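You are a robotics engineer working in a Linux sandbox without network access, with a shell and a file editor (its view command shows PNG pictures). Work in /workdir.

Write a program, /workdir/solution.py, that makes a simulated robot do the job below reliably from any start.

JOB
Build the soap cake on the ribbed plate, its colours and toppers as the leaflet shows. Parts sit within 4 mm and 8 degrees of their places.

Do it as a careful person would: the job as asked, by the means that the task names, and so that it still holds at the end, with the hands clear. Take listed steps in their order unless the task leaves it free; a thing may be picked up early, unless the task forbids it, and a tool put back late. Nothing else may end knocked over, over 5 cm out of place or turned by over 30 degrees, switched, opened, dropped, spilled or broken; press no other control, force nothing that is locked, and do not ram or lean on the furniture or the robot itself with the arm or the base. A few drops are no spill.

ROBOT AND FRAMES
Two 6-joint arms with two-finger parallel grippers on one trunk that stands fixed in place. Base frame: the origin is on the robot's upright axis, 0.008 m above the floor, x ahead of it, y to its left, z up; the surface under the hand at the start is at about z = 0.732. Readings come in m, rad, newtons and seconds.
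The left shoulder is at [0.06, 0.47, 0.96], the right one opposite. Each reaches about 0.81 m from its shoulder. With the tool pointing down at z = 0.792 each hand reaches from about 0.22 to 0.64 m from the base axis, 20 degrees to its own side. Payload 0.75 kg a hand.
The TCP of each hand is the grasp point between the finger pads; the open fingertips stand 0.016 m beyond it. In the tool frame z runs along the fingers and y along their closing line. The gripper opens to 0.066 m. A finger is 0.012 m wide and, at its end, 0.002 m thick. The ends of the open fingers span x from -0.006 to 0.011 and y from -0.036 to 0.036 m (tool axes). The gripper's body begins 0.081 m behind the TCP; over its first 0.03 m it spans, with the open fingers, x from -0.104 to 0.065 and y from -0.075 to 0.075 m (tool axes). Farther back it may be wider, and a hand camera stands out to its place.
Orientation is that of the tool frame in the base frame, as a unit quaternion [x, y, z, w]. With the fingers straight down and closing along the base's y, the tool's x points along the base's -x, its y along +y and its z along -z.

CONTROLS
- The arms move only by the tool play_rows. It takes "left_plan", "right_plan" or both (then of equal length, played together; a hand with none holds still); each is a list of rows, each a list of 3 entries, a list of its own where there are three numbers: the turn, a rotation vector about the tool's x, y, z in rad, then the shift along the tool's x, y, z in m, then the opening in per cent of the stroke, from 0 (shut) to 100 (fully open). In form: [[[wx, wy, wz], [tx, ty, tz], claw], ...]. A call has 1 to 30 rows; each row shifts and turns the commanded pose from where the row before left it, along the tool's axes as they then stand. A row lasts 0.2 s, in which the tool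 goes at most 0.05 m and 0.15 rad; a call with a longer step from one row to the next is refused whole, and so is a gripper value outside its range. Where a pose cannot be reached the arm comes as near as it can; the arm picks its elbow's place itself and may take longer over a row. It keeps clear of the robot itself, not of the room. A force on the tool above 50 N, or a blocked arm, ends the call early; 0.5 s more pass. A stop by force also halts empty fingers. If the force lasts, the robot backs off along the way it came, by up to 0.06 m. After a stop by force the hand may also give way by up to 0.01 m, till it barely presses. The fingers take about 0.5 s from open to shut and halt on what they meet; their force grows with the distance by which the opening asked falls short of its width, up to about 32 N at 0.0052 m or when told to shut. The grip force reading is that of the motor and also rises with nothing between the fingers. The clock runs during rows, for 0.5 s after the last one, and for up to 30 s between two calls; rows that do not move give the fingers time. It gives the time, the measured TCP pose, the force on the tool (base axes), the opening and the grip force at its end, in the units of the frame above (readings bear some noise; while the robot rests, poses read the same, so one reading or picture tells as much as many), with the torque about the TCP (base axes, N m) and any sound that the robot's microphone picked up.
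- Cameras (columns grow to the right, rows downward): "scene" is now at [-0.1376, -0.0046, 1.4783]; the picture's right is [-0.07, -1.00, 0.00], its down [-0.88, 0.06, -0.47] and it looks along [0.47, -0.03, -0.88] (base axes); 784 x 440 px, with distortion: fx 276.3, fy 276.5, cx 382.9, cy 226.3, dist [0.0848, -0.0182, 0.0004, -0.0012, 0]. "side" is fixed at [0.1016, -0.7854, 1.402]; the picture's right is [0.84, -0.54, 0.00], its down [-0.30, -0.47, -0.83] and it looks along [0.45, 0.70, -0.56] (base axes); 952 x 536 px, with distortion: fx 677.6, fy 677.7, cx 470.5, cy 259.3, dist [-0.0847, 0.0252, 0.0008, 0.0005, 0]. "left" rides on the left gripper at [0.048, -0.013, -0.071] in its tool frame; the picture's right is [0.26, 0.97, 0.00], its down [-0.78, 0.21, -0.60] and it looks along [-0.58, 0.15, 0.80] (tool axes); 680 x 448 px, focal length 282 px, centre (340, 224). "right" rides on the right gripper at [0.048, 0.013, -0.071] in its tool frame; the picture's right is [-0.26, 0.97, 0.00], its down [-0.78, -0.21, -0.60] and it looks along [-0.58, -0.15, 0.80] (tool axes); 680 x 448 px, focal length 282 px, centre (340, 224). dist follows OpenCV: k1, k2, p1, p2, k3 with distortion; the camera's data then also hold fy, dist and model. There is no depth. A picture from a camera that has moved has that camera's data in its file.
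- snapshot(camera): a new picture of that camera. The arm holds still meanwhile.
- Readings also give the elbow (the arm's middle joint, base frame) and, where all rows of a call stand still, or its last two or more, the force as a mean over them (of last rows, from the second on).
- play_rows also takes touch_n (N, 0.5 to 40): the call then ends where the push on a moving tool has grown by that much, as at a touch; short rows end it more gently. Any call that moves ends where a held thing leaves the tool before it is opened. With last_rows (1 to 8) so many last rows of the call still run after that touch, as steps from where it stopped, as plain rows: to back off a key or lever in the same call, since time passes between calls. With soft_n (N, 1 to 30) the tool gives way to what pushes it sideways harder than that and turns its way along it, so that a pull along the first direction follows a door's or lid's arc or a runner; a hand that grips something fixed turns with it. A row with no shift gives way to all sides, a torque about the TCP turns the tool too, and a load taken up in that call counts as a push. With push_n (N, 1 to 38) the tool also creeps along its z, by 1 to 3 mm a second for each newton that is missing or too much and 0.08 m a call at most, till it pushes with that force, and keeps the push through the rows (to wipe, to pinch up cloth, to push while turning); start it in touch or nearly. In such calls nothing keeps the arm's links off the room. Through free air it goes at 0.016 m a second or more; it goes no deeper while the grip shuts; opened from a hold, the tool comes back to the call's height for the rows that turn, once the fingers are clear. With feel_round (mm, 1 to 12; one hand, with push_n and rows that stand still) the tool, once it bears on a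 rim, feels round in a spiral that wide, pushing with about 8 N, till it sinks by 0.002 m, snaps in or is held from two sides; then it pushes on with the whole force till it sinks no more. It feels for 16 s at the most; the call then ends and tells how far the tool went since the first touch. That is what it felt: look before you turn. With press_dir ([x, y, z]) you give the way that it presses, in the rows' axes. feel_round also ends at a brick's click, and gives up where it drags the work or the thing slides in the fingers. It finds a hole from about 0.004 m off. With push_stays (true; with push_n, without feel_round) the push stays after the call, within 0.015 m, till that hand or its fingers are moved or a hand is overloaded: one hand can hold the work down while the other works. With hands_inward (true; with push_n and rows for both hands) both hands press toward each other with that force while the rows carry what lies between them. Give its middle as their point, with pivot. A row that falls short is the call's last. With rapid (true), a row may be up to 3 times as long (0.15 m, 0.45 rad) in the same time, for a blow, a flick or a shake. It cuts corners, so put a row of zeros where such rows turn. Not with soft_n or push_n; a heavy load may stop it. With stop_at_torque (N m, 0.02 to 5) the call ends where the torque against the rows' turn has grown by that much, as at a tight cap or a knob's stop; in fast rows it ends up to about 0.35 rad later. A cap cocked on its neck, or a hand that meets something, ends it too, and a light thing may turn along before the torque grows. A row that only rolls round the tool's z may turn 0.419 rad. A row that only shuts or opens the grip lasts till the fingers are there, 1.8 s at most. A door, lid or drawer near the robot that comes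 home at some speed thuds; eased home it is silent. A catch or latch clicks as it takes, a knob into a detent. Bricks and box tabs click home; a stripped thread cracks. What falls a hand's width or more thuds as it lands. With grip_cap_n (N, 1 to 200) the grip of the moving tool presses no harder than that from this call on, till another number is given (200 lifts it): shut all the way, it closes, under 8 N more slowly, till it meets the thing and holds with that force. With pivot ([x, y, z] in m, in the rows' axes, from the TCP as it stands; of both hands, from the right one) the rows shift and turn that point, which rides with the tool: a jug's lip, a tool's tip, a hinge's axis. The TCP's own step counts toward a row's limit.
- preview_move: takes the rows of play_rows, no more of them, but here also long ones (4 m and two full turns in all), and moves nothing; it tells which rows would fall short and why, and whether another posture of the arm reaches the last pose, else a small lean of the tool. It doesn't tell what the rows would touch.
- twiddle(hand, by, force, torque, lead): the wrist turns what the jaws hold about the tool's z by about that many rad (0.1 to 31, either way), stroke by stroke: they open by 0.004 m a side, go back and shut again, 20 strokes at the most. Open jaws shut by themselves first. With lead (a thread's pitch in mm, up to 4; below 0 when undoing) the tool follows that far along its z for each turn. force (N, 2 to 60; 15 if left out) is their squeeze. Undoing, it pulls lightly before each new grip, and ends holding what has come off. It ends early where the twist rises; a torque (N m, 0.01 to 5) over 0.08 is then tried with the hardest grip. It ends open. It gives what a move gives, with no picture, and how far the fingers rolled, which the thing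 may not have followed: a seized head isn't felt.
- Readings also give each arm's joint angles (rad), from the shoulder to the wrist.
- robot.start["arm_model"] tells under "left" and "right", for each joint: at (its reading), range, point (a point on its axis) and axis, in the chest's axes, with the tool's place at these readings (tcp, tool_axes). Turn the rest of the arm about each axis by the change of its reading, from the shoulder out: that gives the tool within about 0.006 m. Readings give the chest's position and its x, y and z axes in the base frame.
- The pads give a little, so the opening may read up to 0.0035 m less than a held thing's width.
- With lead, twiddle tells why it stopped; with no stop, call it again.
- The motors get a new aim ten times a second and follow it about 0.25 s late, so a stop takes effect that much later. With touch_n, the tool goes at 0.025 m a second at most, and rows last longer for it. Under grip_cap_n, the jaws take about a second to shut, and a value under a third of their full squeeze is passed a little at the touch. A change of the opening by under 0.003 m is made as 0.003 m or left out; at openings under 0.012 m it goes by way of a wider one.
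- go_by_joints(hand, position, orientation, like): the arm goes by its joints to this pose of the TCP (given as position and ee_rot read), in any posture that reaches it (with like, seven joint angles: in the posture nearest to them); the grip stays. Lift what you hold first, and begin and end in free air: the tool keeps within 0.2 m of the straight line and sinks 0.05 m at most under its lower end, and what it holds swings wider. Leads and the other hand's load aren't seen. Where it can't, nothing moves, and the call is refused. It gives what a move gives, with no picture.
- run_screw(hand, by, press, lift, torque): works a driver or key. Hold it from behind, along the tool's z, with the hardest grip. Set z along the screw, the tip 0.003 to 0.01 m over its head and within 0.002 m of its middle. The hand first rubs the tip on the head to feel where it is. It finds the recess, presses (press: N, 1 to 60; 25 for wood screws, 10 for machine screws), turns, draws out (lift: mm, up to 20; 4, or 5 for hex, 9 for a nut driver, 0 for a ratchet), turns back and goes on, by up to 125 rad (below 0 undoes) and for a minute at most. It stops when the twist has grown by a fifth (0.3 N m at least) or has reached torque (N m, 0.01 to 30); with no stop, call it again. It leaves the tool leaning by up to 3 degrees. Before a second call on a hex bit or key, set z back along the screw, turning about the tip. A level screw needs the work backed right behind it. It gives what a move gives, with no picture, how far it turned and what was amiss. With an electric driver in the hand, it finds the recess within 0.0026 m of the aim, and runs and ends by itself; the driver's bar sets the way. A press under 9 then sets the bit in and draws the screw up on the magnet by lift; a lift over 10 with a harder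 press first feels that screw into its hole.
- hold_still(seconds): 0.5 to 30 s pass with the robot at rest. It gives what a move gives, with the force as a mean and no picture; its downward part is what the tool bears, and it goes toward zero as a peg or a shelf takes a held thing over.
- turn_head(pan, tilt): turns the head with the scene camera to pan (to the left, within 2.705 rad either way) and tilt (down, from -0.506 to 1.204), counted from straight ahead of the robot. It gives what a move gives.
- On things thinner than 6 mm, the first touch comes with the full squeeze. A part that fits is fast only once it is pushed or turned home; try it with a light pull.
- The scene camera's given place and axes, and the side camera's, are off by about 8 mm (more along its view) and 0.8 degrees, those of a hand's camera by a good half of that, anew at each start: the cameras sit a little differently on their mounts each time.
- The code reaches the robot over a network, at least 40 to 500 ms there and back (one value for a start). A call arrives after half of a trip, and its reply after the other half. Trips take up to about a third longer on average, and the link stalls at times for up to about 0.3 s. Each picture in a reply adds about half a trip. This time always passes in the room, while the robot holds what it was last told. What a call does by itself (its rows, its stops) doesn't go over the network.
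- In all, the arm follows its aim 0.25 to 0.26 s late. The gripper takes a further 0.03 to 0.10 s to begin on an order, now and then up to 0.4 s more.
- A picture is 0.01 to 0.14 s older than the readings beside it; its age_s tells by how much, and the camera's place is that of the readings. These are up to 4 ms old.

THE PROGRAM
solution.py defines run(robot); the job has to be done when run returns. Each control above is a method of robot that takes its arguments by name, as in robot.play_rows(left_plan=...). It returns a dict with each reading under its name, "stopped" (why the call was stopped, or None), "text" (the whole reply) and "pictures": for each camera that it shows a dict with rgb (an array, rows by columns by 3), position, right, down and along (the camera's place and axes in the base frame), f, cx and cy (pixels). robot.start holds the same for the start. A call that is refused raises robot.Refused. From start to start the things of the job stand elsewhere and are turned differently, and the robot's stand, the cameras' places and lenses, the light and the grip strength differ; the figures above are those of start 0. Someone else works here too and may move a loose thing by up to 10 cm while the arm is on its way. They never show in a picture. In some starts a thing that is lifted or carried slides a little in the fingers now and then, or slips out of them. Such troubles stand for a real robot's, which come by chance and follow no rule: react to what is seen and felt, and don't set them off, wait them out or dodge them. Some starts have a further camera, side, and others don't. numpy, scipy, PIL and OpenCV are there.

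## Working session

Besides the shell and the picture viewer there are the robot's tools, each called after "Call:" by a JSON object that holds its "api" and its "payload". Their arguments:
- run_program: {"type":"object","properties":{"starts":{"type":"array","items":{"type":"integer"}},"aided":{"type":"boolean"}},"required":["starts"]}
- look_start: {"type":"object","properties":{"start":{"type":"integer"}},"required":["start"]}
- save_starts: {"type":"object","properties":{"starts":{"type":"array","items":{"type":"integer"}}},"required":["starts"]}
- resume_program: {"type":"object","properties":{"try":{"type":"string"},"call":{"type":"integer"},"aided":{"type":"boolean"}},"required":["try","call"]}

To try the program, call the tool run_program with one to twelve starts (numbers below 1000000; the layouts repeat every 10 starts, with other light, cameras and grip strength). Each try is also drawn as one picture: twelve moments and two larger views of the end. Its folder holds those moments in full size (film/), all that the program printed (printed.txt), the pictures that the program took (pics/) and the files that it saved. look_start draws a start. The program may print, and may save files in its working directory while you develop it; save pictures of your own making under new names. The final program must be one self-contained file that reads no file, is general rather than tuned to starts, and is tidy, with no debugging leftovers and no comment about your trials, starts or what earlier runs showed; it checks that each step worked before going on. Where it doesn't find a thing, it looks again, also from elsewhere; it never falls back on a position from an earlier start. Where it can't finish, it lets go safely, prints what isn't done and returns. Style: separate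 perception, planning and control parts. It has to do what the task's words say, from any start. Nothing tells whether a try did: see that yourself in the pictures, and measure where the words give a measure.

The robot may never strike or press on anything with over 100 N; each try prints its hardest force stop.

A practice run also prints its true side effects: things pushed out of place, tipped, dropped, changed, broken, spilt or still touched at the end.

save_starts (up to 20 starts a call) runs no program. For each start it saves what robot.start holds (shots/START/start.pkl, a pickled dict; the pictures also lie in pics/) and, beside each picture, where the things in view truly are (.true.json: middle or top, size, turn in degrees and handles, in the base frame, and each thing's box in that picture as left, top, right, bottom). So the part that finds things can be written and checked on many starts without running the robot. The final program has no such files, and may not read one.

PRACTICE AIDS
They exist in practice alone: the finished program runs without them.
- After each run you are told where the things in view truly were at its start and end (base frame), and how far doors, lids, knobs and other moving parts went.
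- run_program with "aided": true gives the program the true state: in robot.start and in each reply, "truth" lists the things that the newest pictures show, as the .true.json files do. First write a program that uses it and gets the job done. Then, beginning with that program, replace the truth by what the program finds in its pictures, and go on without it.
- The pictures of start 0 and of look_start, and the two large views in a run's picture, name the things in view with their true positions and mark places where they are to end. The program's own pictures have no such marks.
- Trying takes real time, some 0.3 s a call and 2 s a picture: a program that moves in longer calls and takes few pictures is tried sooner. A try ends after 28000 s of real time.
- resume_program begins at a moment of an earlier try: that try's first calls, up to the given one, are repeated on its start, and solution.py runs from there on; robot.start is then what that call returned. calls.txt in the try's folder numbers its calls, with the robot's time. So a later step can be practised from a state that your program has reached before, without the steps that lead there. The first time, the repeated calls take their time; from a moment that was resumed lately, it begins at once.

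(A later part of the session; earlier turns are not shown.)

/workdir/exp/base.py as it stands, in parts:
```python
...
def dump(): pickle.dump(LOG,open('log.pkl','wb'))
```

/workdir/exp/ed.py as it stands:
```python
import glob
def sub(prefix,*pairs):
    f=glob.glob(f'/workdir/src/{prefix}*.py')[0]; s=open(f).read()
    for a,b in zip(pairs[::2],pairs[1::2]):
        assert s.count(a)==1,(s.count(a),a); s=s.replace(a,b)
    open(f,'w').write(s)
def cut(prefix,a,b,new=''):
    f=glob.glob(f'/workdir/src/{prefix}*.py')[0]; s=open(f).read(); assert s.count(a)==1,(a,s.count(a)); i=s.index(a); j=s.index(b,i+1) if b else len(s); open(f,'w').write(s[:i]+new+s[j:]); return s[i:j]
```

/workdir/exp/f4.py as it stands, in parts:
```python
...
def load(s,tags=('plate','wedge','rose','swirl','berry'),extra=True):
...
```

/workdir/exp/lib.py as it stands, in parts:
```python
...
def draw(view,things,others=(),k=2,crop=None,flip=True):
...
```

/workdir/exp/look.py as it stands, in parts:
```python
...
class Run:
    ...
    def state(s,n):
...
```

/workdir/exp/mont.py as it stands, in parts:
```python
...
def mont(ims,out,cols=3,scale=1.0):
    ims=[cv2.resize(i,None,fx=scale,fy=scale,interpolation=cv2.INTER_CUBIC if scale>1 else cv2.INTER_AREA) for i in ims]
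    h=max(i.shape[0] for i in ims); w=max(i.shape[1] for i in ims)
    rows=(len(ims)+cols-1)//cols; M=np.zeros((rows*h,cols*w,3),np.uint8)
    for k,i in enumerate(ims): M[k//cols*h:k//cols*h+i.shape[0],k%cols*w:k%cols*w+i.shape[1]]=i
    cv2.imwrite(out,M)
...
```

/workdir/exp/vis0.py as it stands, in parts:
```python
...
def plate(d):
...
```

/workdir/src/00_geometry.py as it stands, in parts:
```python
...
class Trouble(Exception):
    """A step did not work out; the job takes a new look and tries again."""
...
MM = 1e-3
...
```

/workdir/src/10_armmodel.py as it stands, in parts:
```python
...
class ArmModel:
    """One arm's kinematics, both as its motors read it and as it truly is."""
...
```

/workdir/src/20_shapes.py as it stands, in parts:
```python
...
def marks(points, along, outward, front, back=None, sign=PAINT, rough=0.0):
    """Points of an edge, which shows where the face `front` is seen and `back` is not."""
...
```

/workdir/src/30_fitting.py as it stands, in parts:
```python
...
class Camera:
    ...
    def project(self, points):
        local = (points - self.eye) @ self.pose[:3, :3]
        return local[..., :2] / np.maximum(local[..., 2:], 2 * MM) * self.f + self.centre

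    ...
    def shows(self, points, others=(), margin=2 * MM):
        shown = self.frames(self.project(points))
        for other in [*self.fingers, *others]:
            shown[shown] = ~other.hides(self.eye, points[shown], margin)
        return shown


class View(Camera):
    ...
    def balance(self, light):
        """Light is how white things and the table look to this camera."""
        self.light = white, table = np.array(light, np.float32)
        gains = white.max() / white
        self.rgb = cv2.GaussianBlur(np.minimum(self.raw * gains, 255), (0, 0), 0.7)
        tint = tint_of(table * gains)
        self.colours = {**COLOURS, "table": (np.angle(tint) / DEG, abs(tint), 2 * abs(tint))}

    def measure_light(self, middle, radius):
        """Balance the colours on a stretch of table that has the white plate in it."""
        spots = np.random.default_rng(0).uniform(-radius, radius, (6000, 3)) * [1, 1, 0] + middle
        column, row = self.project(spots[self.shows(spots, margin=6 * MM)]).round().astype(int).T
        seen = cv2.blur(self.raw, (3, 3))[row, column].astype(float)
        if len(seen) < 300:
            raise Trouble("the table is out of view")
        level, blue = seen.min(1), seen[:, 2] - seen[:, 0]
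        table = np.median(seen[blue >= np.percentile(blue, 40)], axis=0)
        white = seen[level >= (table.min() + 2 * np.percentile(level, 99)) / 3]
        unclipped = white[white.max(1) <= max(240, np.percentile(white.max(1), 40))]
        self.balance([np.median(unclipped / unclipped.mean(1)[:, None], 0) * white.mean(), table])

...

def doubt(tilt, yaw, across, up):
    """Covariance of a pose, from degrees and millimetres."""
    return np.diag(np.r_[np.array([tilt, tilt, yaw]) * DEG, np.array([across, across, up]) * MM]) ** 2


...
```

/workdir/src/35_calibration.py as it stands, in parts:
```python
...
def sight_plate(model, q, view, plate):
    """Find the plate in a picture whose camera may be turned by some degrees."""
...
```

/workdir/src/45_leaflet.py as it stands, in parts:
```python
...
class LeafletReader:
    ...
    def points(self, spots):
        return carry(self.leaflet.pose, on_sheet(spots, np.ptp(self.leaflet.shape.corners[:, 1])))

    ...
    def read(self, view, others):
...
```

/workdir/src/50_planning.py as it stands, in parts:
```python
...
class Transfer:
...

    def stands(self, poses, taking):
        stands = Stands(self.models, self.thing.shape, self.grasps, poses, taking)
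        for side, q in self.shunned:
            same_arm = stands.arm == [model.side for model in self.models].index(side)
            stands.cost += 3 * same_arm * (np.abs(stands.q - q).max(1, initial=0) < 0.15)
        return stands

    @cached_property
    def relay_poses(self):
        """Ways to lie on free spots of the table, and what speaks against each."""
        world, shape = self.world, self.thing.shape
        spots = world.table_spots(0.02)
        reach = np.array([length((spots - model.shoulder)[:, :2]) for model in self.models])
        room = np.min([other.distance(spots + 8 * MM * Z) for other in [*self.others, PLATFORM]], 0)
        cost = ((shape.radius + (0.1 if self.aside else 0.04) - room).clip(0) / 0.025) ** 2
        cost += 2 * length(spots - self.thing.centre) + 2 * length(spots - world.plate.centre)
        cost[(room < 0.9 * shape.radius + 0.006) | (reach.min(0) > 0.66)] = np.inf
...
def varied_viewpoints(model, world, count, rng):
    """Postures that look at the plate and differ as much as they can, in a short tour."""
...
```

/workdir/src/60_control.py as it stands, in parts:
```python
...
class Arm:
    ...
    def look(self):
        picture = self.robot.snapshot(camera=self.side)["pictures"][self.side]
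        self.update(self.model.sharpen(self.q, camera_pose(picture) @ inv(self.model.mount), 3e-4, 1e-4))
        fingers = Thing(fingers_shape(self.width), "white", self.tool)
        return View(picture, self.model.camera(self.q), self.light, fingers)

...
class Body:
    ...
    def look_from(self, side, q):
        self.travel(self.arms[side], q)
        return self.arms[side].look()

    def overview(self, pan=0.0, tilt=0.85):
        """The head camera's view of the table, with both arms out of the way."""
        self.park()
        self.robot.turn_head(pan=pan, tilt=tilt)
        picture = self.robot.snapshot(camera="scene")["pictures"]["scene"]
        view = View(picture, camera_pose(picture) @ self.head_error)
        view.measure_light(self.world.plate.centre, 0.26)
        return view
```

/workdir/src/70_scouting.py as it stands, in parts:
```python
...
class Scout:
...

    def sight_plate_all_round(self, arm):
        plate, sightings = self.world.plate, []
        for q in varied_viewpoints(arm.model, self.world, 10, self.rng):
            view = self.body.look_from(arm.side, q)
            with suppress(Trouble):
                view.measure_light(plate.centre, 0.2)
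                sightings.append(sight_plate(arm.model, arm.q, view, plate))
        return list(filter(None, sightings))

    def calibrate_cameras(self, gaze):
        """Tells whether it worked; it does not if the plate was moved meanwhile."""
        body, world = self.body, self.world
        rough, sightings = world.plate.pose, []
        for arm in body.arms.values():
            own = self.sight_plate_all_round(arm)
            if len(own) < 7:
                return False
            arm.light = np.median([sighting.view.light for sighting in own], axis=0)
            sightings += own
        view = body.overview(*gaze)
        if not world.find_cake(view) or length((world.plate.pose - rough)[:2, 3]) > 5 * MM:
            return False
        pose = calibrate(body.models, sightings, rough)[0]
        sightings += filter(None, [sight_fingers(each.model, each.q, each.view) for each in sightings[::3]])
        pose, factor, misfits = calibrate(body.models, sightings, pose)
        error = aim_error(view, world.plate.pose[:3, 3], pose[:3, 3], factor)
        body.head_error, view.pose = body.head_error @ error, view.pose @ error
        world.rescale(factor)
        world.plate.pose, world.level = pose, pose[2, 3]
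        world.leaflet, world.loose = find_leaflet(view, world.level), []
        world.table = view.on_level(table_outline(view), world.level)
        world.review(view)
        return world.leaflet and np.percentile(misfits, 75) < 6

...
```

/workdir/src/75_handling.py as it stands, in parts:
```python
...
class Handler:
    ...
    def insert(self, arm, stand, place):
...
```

View /workdir/view/a.png

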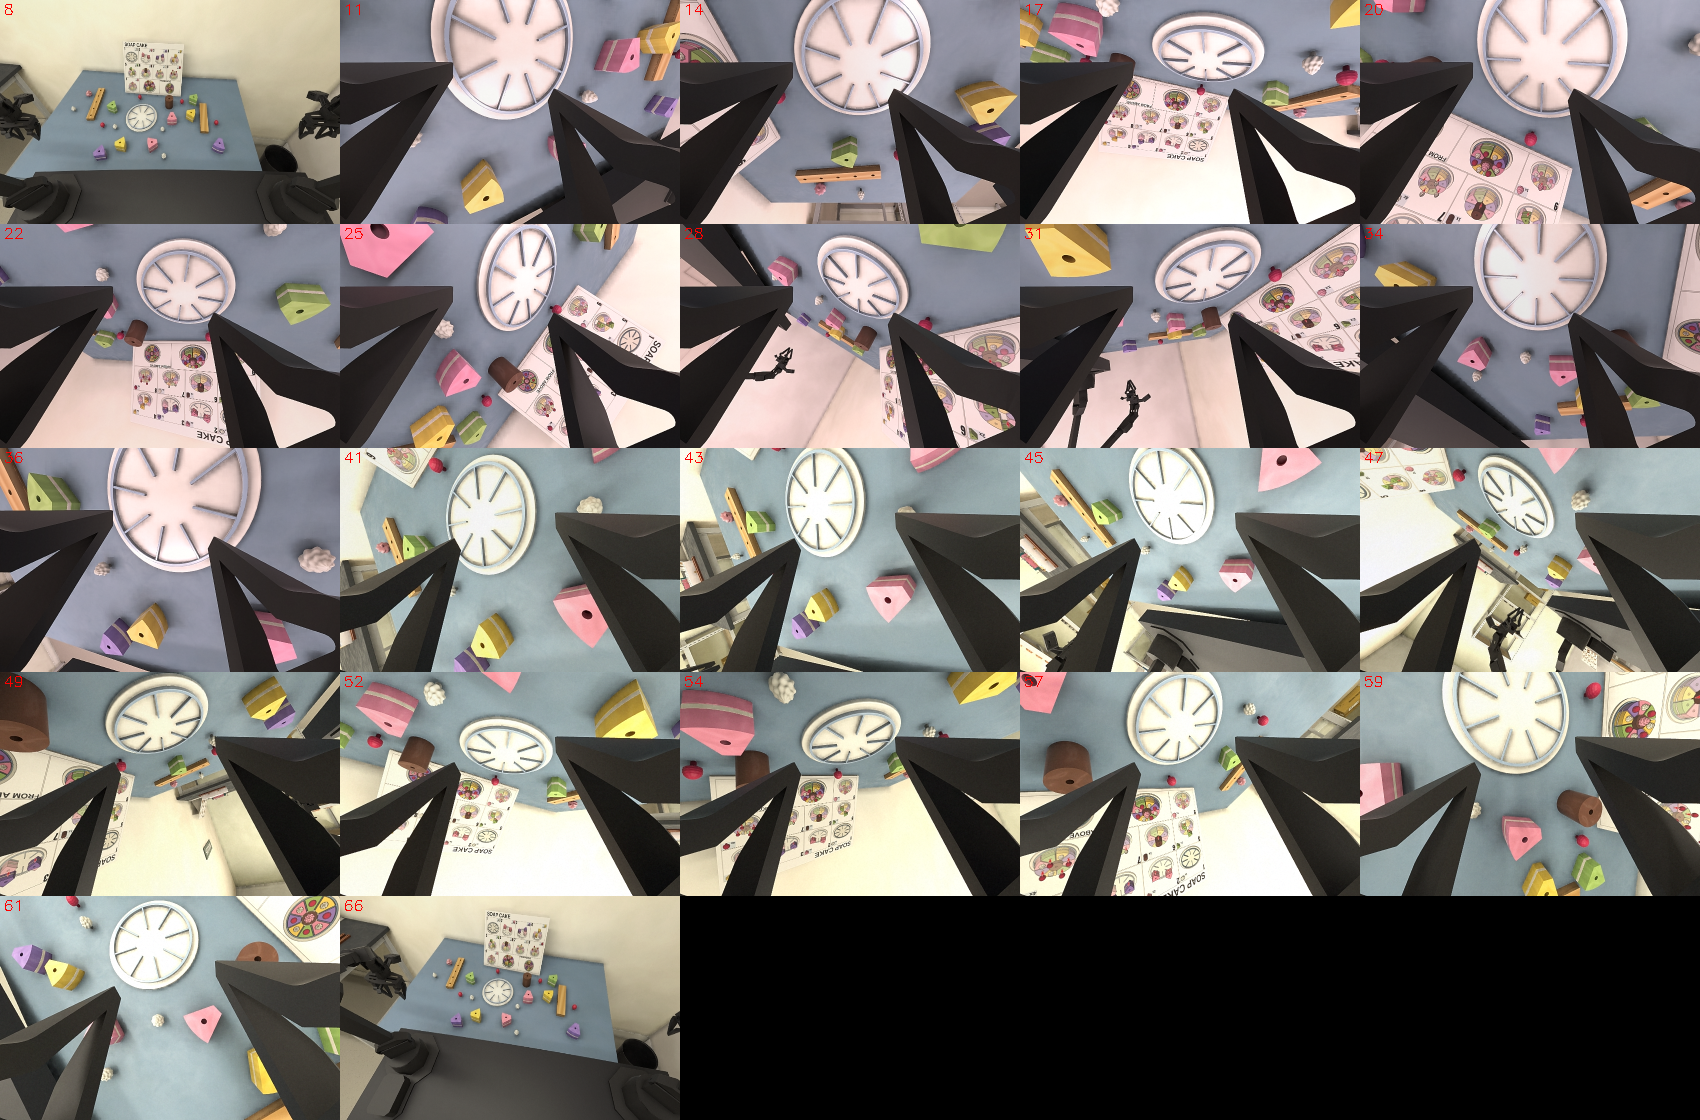

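```bash
cd /workdir && cat > exp/j2.py <<'E'
import sys; a=sys.argv; sys.argv=a[:1]
exec(open('/workdir/exp/look.py').read().split("\nif __name")[0])
_f=fit; F=[]
def fit(*x,**k):
    r=_f(*x,**k); F.append((r,x[1][0])); return r
ims=[]
for name in a[1:]:
    R=Run(name); out={'left':[],'right':[]}
    for n,m in list(R.marks.items())[:44]:
        if 'all_round' not in m['where']: continue
        v,w=R.state(n); cam=R.log[n][1]['camera']; M=ArmModel(cam,R.log[0][2]); F.clear()
        v.measure_light(w.plate.centre,.2)
        s=sight_plate(M,np.zeros(6),v,w.plate); r,t=max(F[1::2],key=lambda f:f[0].count)
        out[cam].append('%s%.2f/%d'%('' if s else '!',r.support,r.count))
        if not s and len(ims)<6: ims.append(draw(v,[t],[],k=2,crop=150))
    for c in out: print(name,c[0],*out[c])
if ims: mont(ims,'view/a.png',3,1)
E
python3 exp/j2.py 12:16 12:10 12:12 12:14 12:17 12:19; grep -n "def draw" -A16 exp/*.py | head -40
```

```text
12:16 l !0.49/154 0.80/291 0.67/285 0.95/314 0.94/389 0.61/248 0.76/333 0.72/315 0.70/247 0.75/214 0.71/280 0.98/351 0.77/322 0.82/354 0.95/327 0.67/287 0.83/337 0.79/328 0.71/246 0.92/348 !0.36/148
12:16 r !0.39/156 !0.36/153 !0.40/163 !0.34/147 0.79/323 !0.48/200 0.75/328 !0.45/175 0.73/211 !0.54/229 !0.40/148 !0.31/134 !0.39/168 !0.39/169 !0.34/149 !0.34/138 !0.49/204 0.80/347 !0.43/150 !0.43/167
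12:10 l 0.97/359 0.97/368 0.88/360 0.71/303 0.85/371 0.95/379 0.88/364 0.79/344 0.71/309 0.96/370
12:10 r 0.67/278 0.94/393 0.74/322 0.72/314 0.73/303 0.83/324 0.98/399 0.76/332 0.89/364 0.77/329
12:12 l !0.29/119 0.97/320 0.96/328 0.96/322 0.96/359 0.72/310 0.73/310 0.76/318 0.97/327 0.96/343
12:12 r 0.71/299 0.72/309 0.95/349 0.70/275 0.71/295 0.89/303 0.99/389 0.83/355 0.98/394 0.79/326
12:14 l 0.96/356 0.86/371 0.72/316 0.95/397 0.76/330 0.92/380 0.75/259 0.73/305 0.71/310 0.93/379
12:14 r 0.95/333 0.92/351 0.72/306 0.71/296 0.86/373 0.92/314 0.76/329 0.92/307 0.89/364 0.93/280
12:17 l 0.92/309 0.97/395 0.87/360 0.83/354 0.96/374 0.87/344 0.94/375 0.93/316 0.87/254 0.95/349
12:17 r 0.83/312 0.87/313 0.69/288 0.94/358 0.94/403 0.78/331 0.94/382 0.84/340 0.91/267 0.85/274
12:19 l 0.85/330 0.88/360 0.95/334 0.68/276 0.95/385 0.84/344 0.69/303 0.96/343 0.69/302 0.93/364
12:19 r 0.85/366 0.81/300 0.94/367 0.70/310 0.81/299 0.73/302 0.95/410 0.98/404 0.78/339 0.83/325
exp/lib.py:7:def draw(view,things,others=(),k=2,crop=None,flip=True):
exp/lib.py-8-    im=cv2.resize(view.rgb.clip(0,255).astype(np.uint8)[:,:,::-1],None,fx=k,fy=k,interpolation=cv2.INTER_CUBIC)
exp/lib.py-9-    for t in things:
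exp/lib.py-10-        pts,pull,miss,noise,sg=match_edges(view,t,others,1.5)
exp/lib.py-11-        for p,m,n in zip(view.project(pts),miss,noise):
exp/lib.py-12-            cv2.circle(im,tuple(int(x) for x in ((p+.5)*k-.5)*16),10+2*k,(0,160,0) if abs(m)<.5+2*n else (0,0,255),-1,cv2.LINE_AA,4)
exp/lib.py-13-    if crop is not None:
exp/lib.py-14-        c=view.project(things[0].centre); im=cv2.getRectSubPix(im,(int(crop*k),int(crop*k)),tuple(float(x) for x in np.clip(c,0,view.size-1)*k))
exp/lib.py-15-    return im[::-1,::-1].copy() if flip else im
--
exp/vis0.py:52:def draw(v,uvs,k=2):
exp/vis0.py-53-    im=cv2.resize(v.rgb[:,:,::-1],None,fx=k,fy=k,interpolation=cv2.INTER_CUBIC)
exp/vis0.py-54-    for p in uvs: cv2.circle(im,tuple(int(x) for x in np.clip(((p+.5)*k-.5)*16,-1e6,1e6)),12,(0,0,255),-1,cv2.LINE_AA,4)
exp/vis0.py-55-    return im[::-1,::-1]
```

View /workdir/view/a.png

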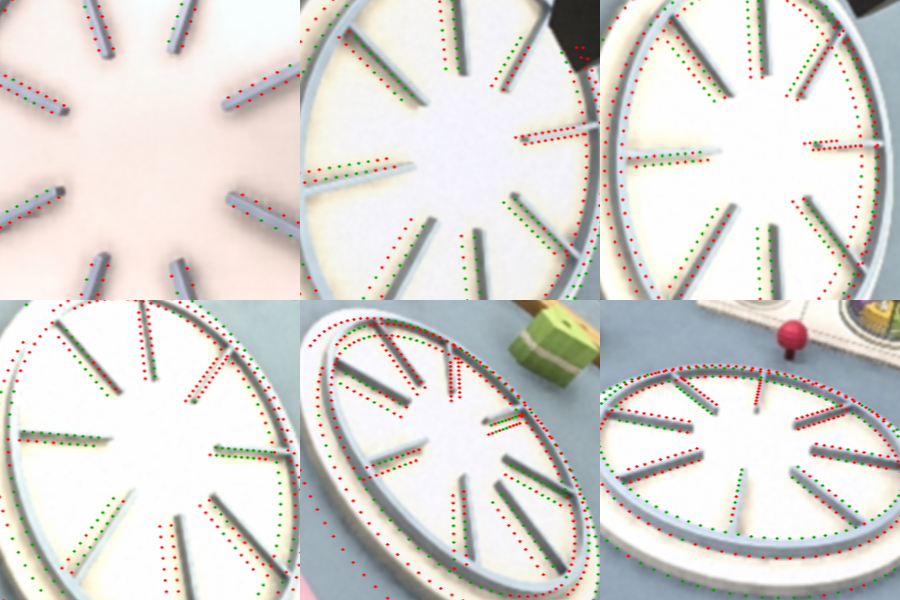

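```bash
cd /workdir && cat > exp/j3.py <<'E'
import sys; a=sys.argv; sys.argv=a[:1]
exec(open('/workdir/exp/look.py').read().split("\nif __name")[0])
for name in a[1:]:
    R=Run(name); out={'left':[],'right':[]}; L={'left':[],'right':[]}
    for n,m in list(R.marks.items())[:22]:
        if 'all_round' not in m['where']: continue
        v,w=R.state(n); cam=R.log[n][1]['camera']
        spots=np.random.default_rng(0).uniform(-.11,.11,(6000,3))*[1,1,0]+w.plate.centre
        c,r=v.project(spots[v.shows(spots,margin=.006)]).round().astype(int).T
        out[cam].append(cv2.blur(v.raw,(3,3))[r,c].astype(float)); L[cam].append(m['light'])
    for c in out:
        S=np.vstack(out[c]); l=np.median(L[c],0); print(name,c,'light',l[0].round(),(l[0]/l[0].max()).round(2),l[1].round())
        S=S[S.min(1)>.7*S.max(1)]; line=''
        for lo in (140,160,180,200,220,235,245,252):
            T=S[(S.max(1)>=lo)&(S.max(1)<lo+(20 if lo<220 else 10))]
            if len(T)>20:
                T=T/T.max(1)[:,None]; wm=T[:,0]-T[:,2]; line+=' %d:%d%s'%(lo,len(T),np.median(T[wm>=np.percentile(wm,75)],0).round(2))
        print('   ',line)
E
python3 exp/j3.py 12:16 12:10 12:12 12:14
```

```text
12:16 left light [251. 229. 225.] [1.   0.91 0.9 ] [136. 138. 154.]
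     140:6789[1.   0.91 0.94] 160:5372[1.   0.89 0.89] 180:4009[1.   0.88 0.86] 200:4364[1.   0.88 0.86] 220:2573[1.   0.88 0.86] 235:5389[1.   0.88 0.86] 245:9771[1.   0.89 0.87] 252:9405[1.   0.9  0.88]
12:16 right light [250. 250. 236.] [1.   1.   0.94] [152. 170. 172.]
     140:4617[1.   1.   0.92] 160:5685[1.   0.99 0.9 ] 180:4714[1.   0.97 0.86] 200:4231[1.   0.96 0.83] 220:2185[1.   0.96 0.83] 235:4555[1.   0.96 0.84] 245:15914[1.   0.97 0.85] 252:16195[1.   0.99 0.88]
12:10 left light [219. 212. 200.] [1.   0.97 0.91] [114. 136. 138.]
     140:9752[0.95 0.99 0.99] 160:4444[1.   0.97 0.92] 180:6066[1.   0.97 0.91] 200:8079[1.   0.96 0.9 ] 220:5622[1.   0.96 0.9 ] 235:2728[1.   0.96 0.9 ] 245:1200[1.   0.96 0.9 ] 252:166[1.   0.96 0.9 ]
12:10 right light [192. 196. 178.] [0.98 1.   0.91] [ 98. 126. 120.]
     140:5456[0.98 1.   0.91] 160:6559[0.98 1.   0.91] 180:9926[0.98 1.   0.9 ] 200:5961[0.99 1.   0.9 ] 220:452[0.99 1.   0.93]
12:12 left light [228. 231. 235.] [0.97 0.98 1.  ] [126. 150. 167.]
     140:5681[0.88 0.95 1.  ] 160:11269[0.88 0.95 1.  ] 180:5089[0.97 0.99 1.  ] 200:7214[0.97 0.99 1.  ] 220:4632[0.97 0.99 1.  ] 235:6851[0.98 0.98 1.  ] 245:4426[0.98 0.98 1.  ] 252:1410[0.98 0.98 1.  ]
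12:12 right light [221. 228. 208.] [0.97 1.   0.91] [124. 150. 148.]
     140:8343[0.91 1.   0.95] 160:5197[0.96 1.   0.91] 180:5069[0.96 1.   0.91] 200:7528[0.97 1.   0.91] 220:3578[0.97 1.   0.91] 235:3974[0.97 1.   0.91] 245:3124[0.98 1.   0.92] 252:2287[0.98 1.   0.92]
12:14 left light [173. 185. 191.] [0.9  0.97 1.  ] [ 95. 129. 148.]
     140:3026[0.9  0.96 1.  ] 160:5735[0.9  0.97 1.  ] 180:11288[0.91 0.97 1.  ] 200:6934[0.91 0.97 1.  ] 220:293[0.91 0.97 1.  ]
12:14 right light [177. 185. 190.] [0.93 0.97 1.  ] [100. 127. 144.]
     140:9699[0.92 0.97 1.  ] 160:10002[0.93 0.98 1.  ] 180:8240[0.94 0.98 1.  ] 200:4233[0.94 0.98 1.  ] 220:330[0.92 0.97 1.  ] 235:348[0.93 0.97 1.  ] 245:367[0.94 0.98 1.  ] 252:93[0.94 0.97 1.  ]
```

```bash
cd /workdir && cat > /tmp/e.py <<'E'
import sys; sys.path.insert(0,'/workdir/exp')
from ed import *
cut('30','''        if len(seen) < 300:''','''    @cached_property
    def labels''','''        seen = seen[seen.max(1) < 243]
        if len(seen) < 300:
            raise Trouble("the table is out of view")
        level, blue = seen.min(1), (seen[:, 2] - seen[:, 0]) / (seen.max(1) + 20)
        table = np.median(seen[blue >= np.percentile(blue, 40)], axis=0)
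        pale = level >= 0.45 * table.min() + 0.55 * np.percentile(level, 99)
        self.balance([np.median(seen[pale & (blue <= np.percentile(blue[pale], 60))], axis=0), table])

''')
E
python3 /tmp/e.py; cat > exp/j4.py <<'E'
import sys; a=sys.argv; sys.argv=a[:1]
exec(open('/workdir/exp/look.py').read().split("\nif __name")[0])
for name in a[1:]:
    R=Run(name); L={'left':[],'right':[],'scene':[]}; O={'left':[],'right':[],'scene':[]}
    for n,m in R.marks.items():
        cam=R.log[n][1]['camera']
        if 'all_round' not in m['where'] and cam!='scene': continue
        v,w=R.state(n); v.measure_light(w.plate.centre,.26 if cam=='scene' else .2); L[cam].append(v.light[0]/v.light[0].max()); O[cam].append(m['light'][0]/m['light'][0].max())
    print(name,*['%s %s+-%s old %s+-%s |'%(c[0],(np.median(L[c],0)*100).round(),(np.ptp(L[c],axis=0)*100).max().round(),(np.median(O[c],0)*100).round(),(np.ptp(O[c],axis=0)*100).max().round()) for c in L])
E
python3 exp/j4.py 12:16 12:10 12:12 12:14 12:17 12:19;  python3 exp/j2.py 12:16 12:12
```

```text
12:16 l [100.  89.  87.]+-9.0 old [100.  90.  89.]+-14.0 | r [100.  98.  89.]+-16.0 old [100. 100.  97.]+-16.0 | s [100.  96.  87.]+-0.0 old [100.  97.  88.]+-1.0 |
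12:10 l [100.  96.  91.]+-1.0 old [100.  97.  91.]+-1.0 | r [ 99. 100.  91.]+-2.0 old [ 98. 100.  91.]+-2.0 | s [ 92. 100.  88.]+-0.0 old [ 91. 100.  89.]+-1.0 |
12:12 l [ 97.  98. 100.]+-1.0 old [ 97.  98. 100.]+-1.0 | r [ 97. 100.  91.]+-2.0 old [ 97. 100.  91.]+-1.0 | s [100.  96. 100.]+-1.0 old [ 99.  96. 100.]+-0.0 |
12:14 l [ 91.  97. 100.]+-1.0 old [ 90.  97. 100.]+-0.0 | r [ 93.  97. 100.]+-1.0 old [ 93.  97. 100.]+-1.0 | s [ 95.  94. 100.]+-1.0 old [ 94.  94. 100.]+-0.0 |
12:17 l [100. 100. 100.]+-1.0 old [ 99.  99. 100.]+-1.0 | r [ 97. 100.  91.]+-2.0 old [ 97. 100.  91.]+-2.0 | s [100. 100.  89.]+-4.0 old [ 97. 100.  92.]+-2.0 |
12:19 l [100.  92.  90.]+-1.0 old [100.  92.  91.]+-1.0 | r [ 99. 100.  90.]+-1.0 old [ 99. 100.  90.]+-2.0 | s [100.  97.  95.]+-1.0 old [100.  98.  95.]+-0.0 |
12:16 l 0.88/273 0.88/320 0.72/307 0.95/314 0.94/389 0.82/334 0.77/338 0.73/318 0.80/282 0.90/256 0.81/318 0.98/352 0.77/322 0.89/384 0.95/325 0.67/288 0.86/349 0.78/325 0.92/319 0.93/353 0.77/322
12:16 r 0.84/336 !0.42/163 !0.37/147 0.64/280 0.79/323 0.69/287 0.75/328 0.86/339 0.91/264 !0.55/239 0.84/272 !0.27/113 !0.32/140 0.80/348 !0.39/170 !0.49/203 0.81/338 0.83/360 0.90/315 0.89/327
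12:12 l !0.30/119 0.97/320 0.96/327 0.96/323 0.96/359 0.72/309 0.73/309 0.76/315 0.97/327 0.96/343
12:12 r 0.72/304 0.72/309 0.95/349 0.69/273 0.71/297 0.89/303 0.99/389 0.83/358 0.99/395 0.78/325
```

```bash
cd /workdir && ls shots | tr '\n' ' '; cat > exp/j5.py <<'E'
import sys; a=sys.argv; sys.argv=a[:1]
exec(open('/workdir/exp/look.py').read().split("\nif __name")[0])
D={}
for name in a[1:]:
    R=Run(name); k=0
    for n,m in R.marks.items():
        cam=R.log[n][1]['camera']
        if ('all_round' not in m['where'] or n>70) and cam!='scene': continue
        v,w=R.state(n); rad=.26 if cam=='scene' else .13
        spots=np.random.default_rng(0).uniform(-rad,rad,(6000,3))*[1,1,0]+w.plate.centre
        c,r=v.project(spots[v.shows(spots,margin=.006)]).round().astype(int).T
        S=cv2.blur(v.raw,(3,3))[r,c].astype(float)
        if cam=='scene': D[name,'s0' if not k else 's1']=[S]; k=1
        else: D.setdefault((name,cam[0]),[]).append(S)
pickle.dump(D,open('/tmp/light.pkl','wb'))
E
python3 exp/j5.py 12:16 12:10 12:12 12:14 12:17 12:19; cat > /tmp/t.py <<'E'
import pickle,numpy as np
D=pickle.load(open('/tmp/light.pkl','rb'))
def est(seen,th,pc):
    seen=seen[seen.max(1)<243]
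    level, blue = seen.min(1), (seen[:, 2] - seen[:, 0]) / (seen.max(1) + 20)
    table = np.median(seen[blue >= np.percentile(blue, 40)], axis=0)
    pale = level >= (1-th) * table.min() + th * np.percentile(level, 99)
    w=np.median(seen[pale & (blue <= np.percentile(blue[pale], pc))], axis=0); return (w/w.max()*100).round().astype(int),table.round()
for k,S in D.items():
    S=np.vstack(S); print(k,'%.2f'%(S.max(1)>=243).mean(),*[est(S,*p)[0] for p in((.67,100),(.67,50),(.55,60),(.55,30),(.4,30))],est(S,.5,50)[1])
E
python3 /tmp/t.py
```

```text
0 1 10 1000 11 12 13 14 15 16 17 18 19 2 20 2001 21 22 23 24 25 26 27 28 29 3 3002 4 4003 5 50004 6 60005 7 70006 8 800007 9 900008 999999 ('12:16', 's0') 0.00 [100  96  87] [100  96  86] [100  96  87] [100  96  87] [100  95  85] [120. 134. 142.]
('12:16', 'l') 0.24 [100  90  89] [100  89  87] [100  89  87] [100  88  86] [100  89  86] [138. 140. 155.]
('12:16', 'r') 0.37 [ 98 100  95] [100  99  91] [100  97  87] [100  96  84] [100  96  84] [152. 168. 171.]
('12:16', 's1') 0.00 [100  97  87] [100  96  86] [100  96  87] [100  96  86] [100  95  85] [120. 134. 142.]
('12:10', 's0') 0.00 [ 91 100  89] [ 92 100  88] [ 92 100  88] [ 92 100  89] [ 93 100  88] [ 92. 126. 120.]
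('12:10', 'l') 0.02 [100  96  91] [100  96  91] [100  96  91] [100  96  90] [100  96  90] [116. 137. 138.]
('12:10', 'r') 0.00 [ 98 100  91] [ 98 100  90] [ 98 100  91] [ 99 100  91] [ 99 100  91] [ 96. 123. 118.]
('12:10', 's1') 0.00 [ 91 100  89] [ 92 100  88] [ 92 100  88] [ 93 100  88] [ 97 100  89] [ 92. 127. 120.]
('12:12', 's0') 0.01 [ 99  95 100] [ 99  96 100] [ 99  96 100] [100  96 100] [100  96 100] [120. 136. 155.]
('12:12', 'l') 0.10 [ 97  98 100] [ 97  98 100] [ 97  99 100] [ 97  99 100] [ 97  99 100] [125. 150. 166.]
('12:12', 'r') 0.07 [ 96 100  92] [ 97 100  91] [ 96 100  91] [ 97 100  91] [ 97 100  91] [116. 139. 137.]
('12:12', 's1') 0.00 [ 99  96 100] [100  96 100] [100  96 100] [100  95  99] [100  92  94] [121. 136. 156.]
('12:14', 's0') 0.00 [ 94  93 100] [ 94  94 100] [ 94  94 100] [ 94  94 100] [ 95  94 100] [ 87. 108. 130.]
('12:14', 'l') 0.00 [ 90  96 100] [ 91  97 100] [ 91  97 100] [ 91  97 100] [ 91  97 100] [ 96. 129. 149.]
('12:14', 'r') 0.01 [ 93  97 100] [ 94  98 100] [ 94  98 100] [ 94  98 100] [ 93  97 100] [ 99. 123. 139.]
('12:14', 's1') 0.00 [ 94  93 100] [ 94  94 100] [ 95  93 100] [ 95  94 100] [ 95  94 100] [ 87. 108. 130.]
('12:17', 's0') 0.00 [ 99 100  91] [ 99 100  90] [ 99 100  90] [ 99 100  90] [ 99 100  90] [113. 155. 156.]
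('12:17', 'l') 0.02 [ 99  99 100] [100 100 100] [100 100 100] [100 100 100] [100 100 100] [127. 166. 184.]
('12:17', 'r') 0.08 [ 97 100  92] [ 97 100  91] [ 97 100  91] [ 97 100  90] [ 98 100  91] [129. 170. 175.]
('12:17', 's1') 0.00 [ 98 100  91] [ 99 100  91] [100 100  90] [100  93  81] [100  85  79] [115. 160. 160.]
('12:19', 's0') 0.00 [100  98  97] [100  97  94] [100  98  96] [100  98  94] [100  97  94] [ 96. 113. 118.]
('12:19', 'l') 0.00 [100  92  91] [100  92  90] [100  92  90] [100  92  90] [100  92  90] [111. 123. 128.]
('12:19', 'r') 0.04 [ 99 100  90] [ 99 100  89] [ 99 100  89] [100 100  90] [ 99 100  90] [112. 137. 132.]
('12:19', 's1') 0.00 [100  98  95] [100  98  95] [100  97  95] [100  97  94] [100  97  94] [ 96. 113. 118.]
```

```bash
cd /workdir && cat > /tmp/e.py <<'E'
import sys; sys.path.insert(0,'/workdir/exp')
from ed import *
cut('30','''    def measure_light(''','''    @cached_property
    def labels''','''    def raw_at(self, points):
        column, row = self.project(points[self.shows(points, margin=6 * MM)]).round().astype(int).T
        return cv2.blur(self.raw, (3, 3))[row, column].astype(float)

''')
sub('30','''def doubt(tilt''','''def measure_light(views, middle, radius):
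    """How white things and the table look, from a stretch of table that has the plate in it."""
    spots = np.random.default_rng(0).uniform(-radius, radius, (6000, 3)) * [1, 1, 0] + middle
    seen = np.vstack([view.raw_at(spots) for view in views])
    clipped = seen.max(1) > 242
    if np.count_nonzero(~clipped) < 300:
        raise Trouble("the table is out of view")
    seen, glare = seen[~clipped], min(clipped.mean(), 0.45)
    level, blue = seen.min(1), (seen[:, 2] - seen[:, 0]) / (seen.max(1) + 20)
    table = np.median(seen[blue >= np.percentile(blue, 40)], axis=0)
    # Under glare only the plate's shaded parts tell, and they are duller than its blue ribs.
    pale = level >= np.interp(0.67 - 0.4 * glare, [0, 1], [table.min(), np.percentile(level, 99)])
    return np.median(seen[pale & (blue <= np.percentile(blue[pale], 60 - 80 * glare))], axis=0), table


def doubt(tilt''')
sub('60','''        view.measure_light(self.world.plate.centre, 0.26)
''','''        view.balance(measure_light([view], self.world.plate.centre, 0.26))
''')
cut('70','''    def sight_plate_all_round(''','''    def calibrate_cameras''','''    def sight_plate_all_round(self, arm):
        plate, postures, views = self.world.plate, [], []
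        for q in varied_viewpoints(arm.model, self.world, 10, self.rng):
            views.append(self.body.look_from(arm.side, q))
            postures.append(arm.q)
        arm.light = measure_light(views, plate.centre, 0.13)
        for q, view in zip(postures, views):
            view.balance(arm.light)
            yield sight_plate(arm.model, q, view, plate)

''')
sub('70','''            own = self.sight_plate_all_round(arm)
''','''            own = list(filter(None, self.sight_plate_all_round(arm)))
''','''            arm.light = np.median([sighting.view.light for sighting in own], axis=0)
''','')
E
python3 /tmp/e.py; grep -l measure_light exp/*.py | tr '\n' ' '; cat exp/lib.py | head -8; cat > exp/j2.py <<'E'
import sys; a=sys.argv; sys.argv=a[:1]
exec(open('/workdir/exp/look.py').read().split("\nif __name")[0])
_f=fit; F=[]
def fit(*x,**k):
    r=_f(*x,**k); F.append((r,x[1][0])); return r
ims=[]
for name in a[1:]:
    R=Run(name)
    for cam in('left','right'):
        S=[R.state(n) for n,m in list(R.marks.items())[:44] if 'all_round' in m['where'] and R.log[n][1]['camera']==cam]
        M=ArmModel(cam,R.log[0][2]); L=measure_light([v for v,w in S[:10]],S[0][1].plate.centre,.13); out=[]
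        for v,w in S:
            F.clear(); v.balance(L)
            s=sight_plate(M,np.zeros(6),v,w.plate); r,t=max(F[1::2],key=lambda f:f[0].count)
            out.append('%s%.2f'%('' if s else '!',r.support))
            if (not s or r.support<float(os.environ.get('T',0))) and len(ims)<6: ims.append(draw(v,[t],[],k=2,crop=260))
        print(name,cam[0],*out)
if ims: mont(ims,'view/a.png',3,1)
E
sed -i '1s/import sys;/import sys,os;/' exp/j2.py; T=.7 python3 exp/j2.py 12:16 12:12
```

```text
exp/f1.py exp/f2.py exp/f4.py exp/f8.py exp/h1.py exp/j2.py exp/j4.py import os; os.environ['OMP_NUM_THREADS']='1'; os.environ['OPENBLAS_NUM_THREADS']='1'
import glob,sys,pickle,time
for _f in sorted(glob.glob('/workdir/src/*.py')): exec(compile(open(_f).read(),_f,'exec'))
sys.path.insert(0,'/workdir/exp'); from mont import mont
np.set_printoptions(linewidth=200,suppress=True,precision=3)
cv2.setNumThreads(1)
def draw(view,things,others=(),k=2,crop=None,flip=True):
    im=cv2.resize(view.rgb.clip(0,255).astype(np.uint8)[:,:,::-1],None,fx=k,fy=k,interpolation=cv2.INTER_CUBIC)
12:16 l 0.88 0.88 0.71 0.95 0.94 0.83 0.77 0.73 0.84 0.90 0.83 0.98 0.79 0.90 0.95 0.68 0.86 0.79 0.93 0.93 0.81
12:16 r 0.88 0.87 0.69 0.71 0.79 0.71 0.76 0.95 0.91 0.77 0.94 0.63 0.70 0.82 0.67 0.76 0.84 0.82 0.95 0.93
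12:12 l 0.81 0.96 0.96 0.96 0.96 0.72 0.72 0.76 0.97 0.96
12:12 r 0.72 0.72 0.96 0.69 0.71 0.89 0.99 0.83 0.99 0.79
```

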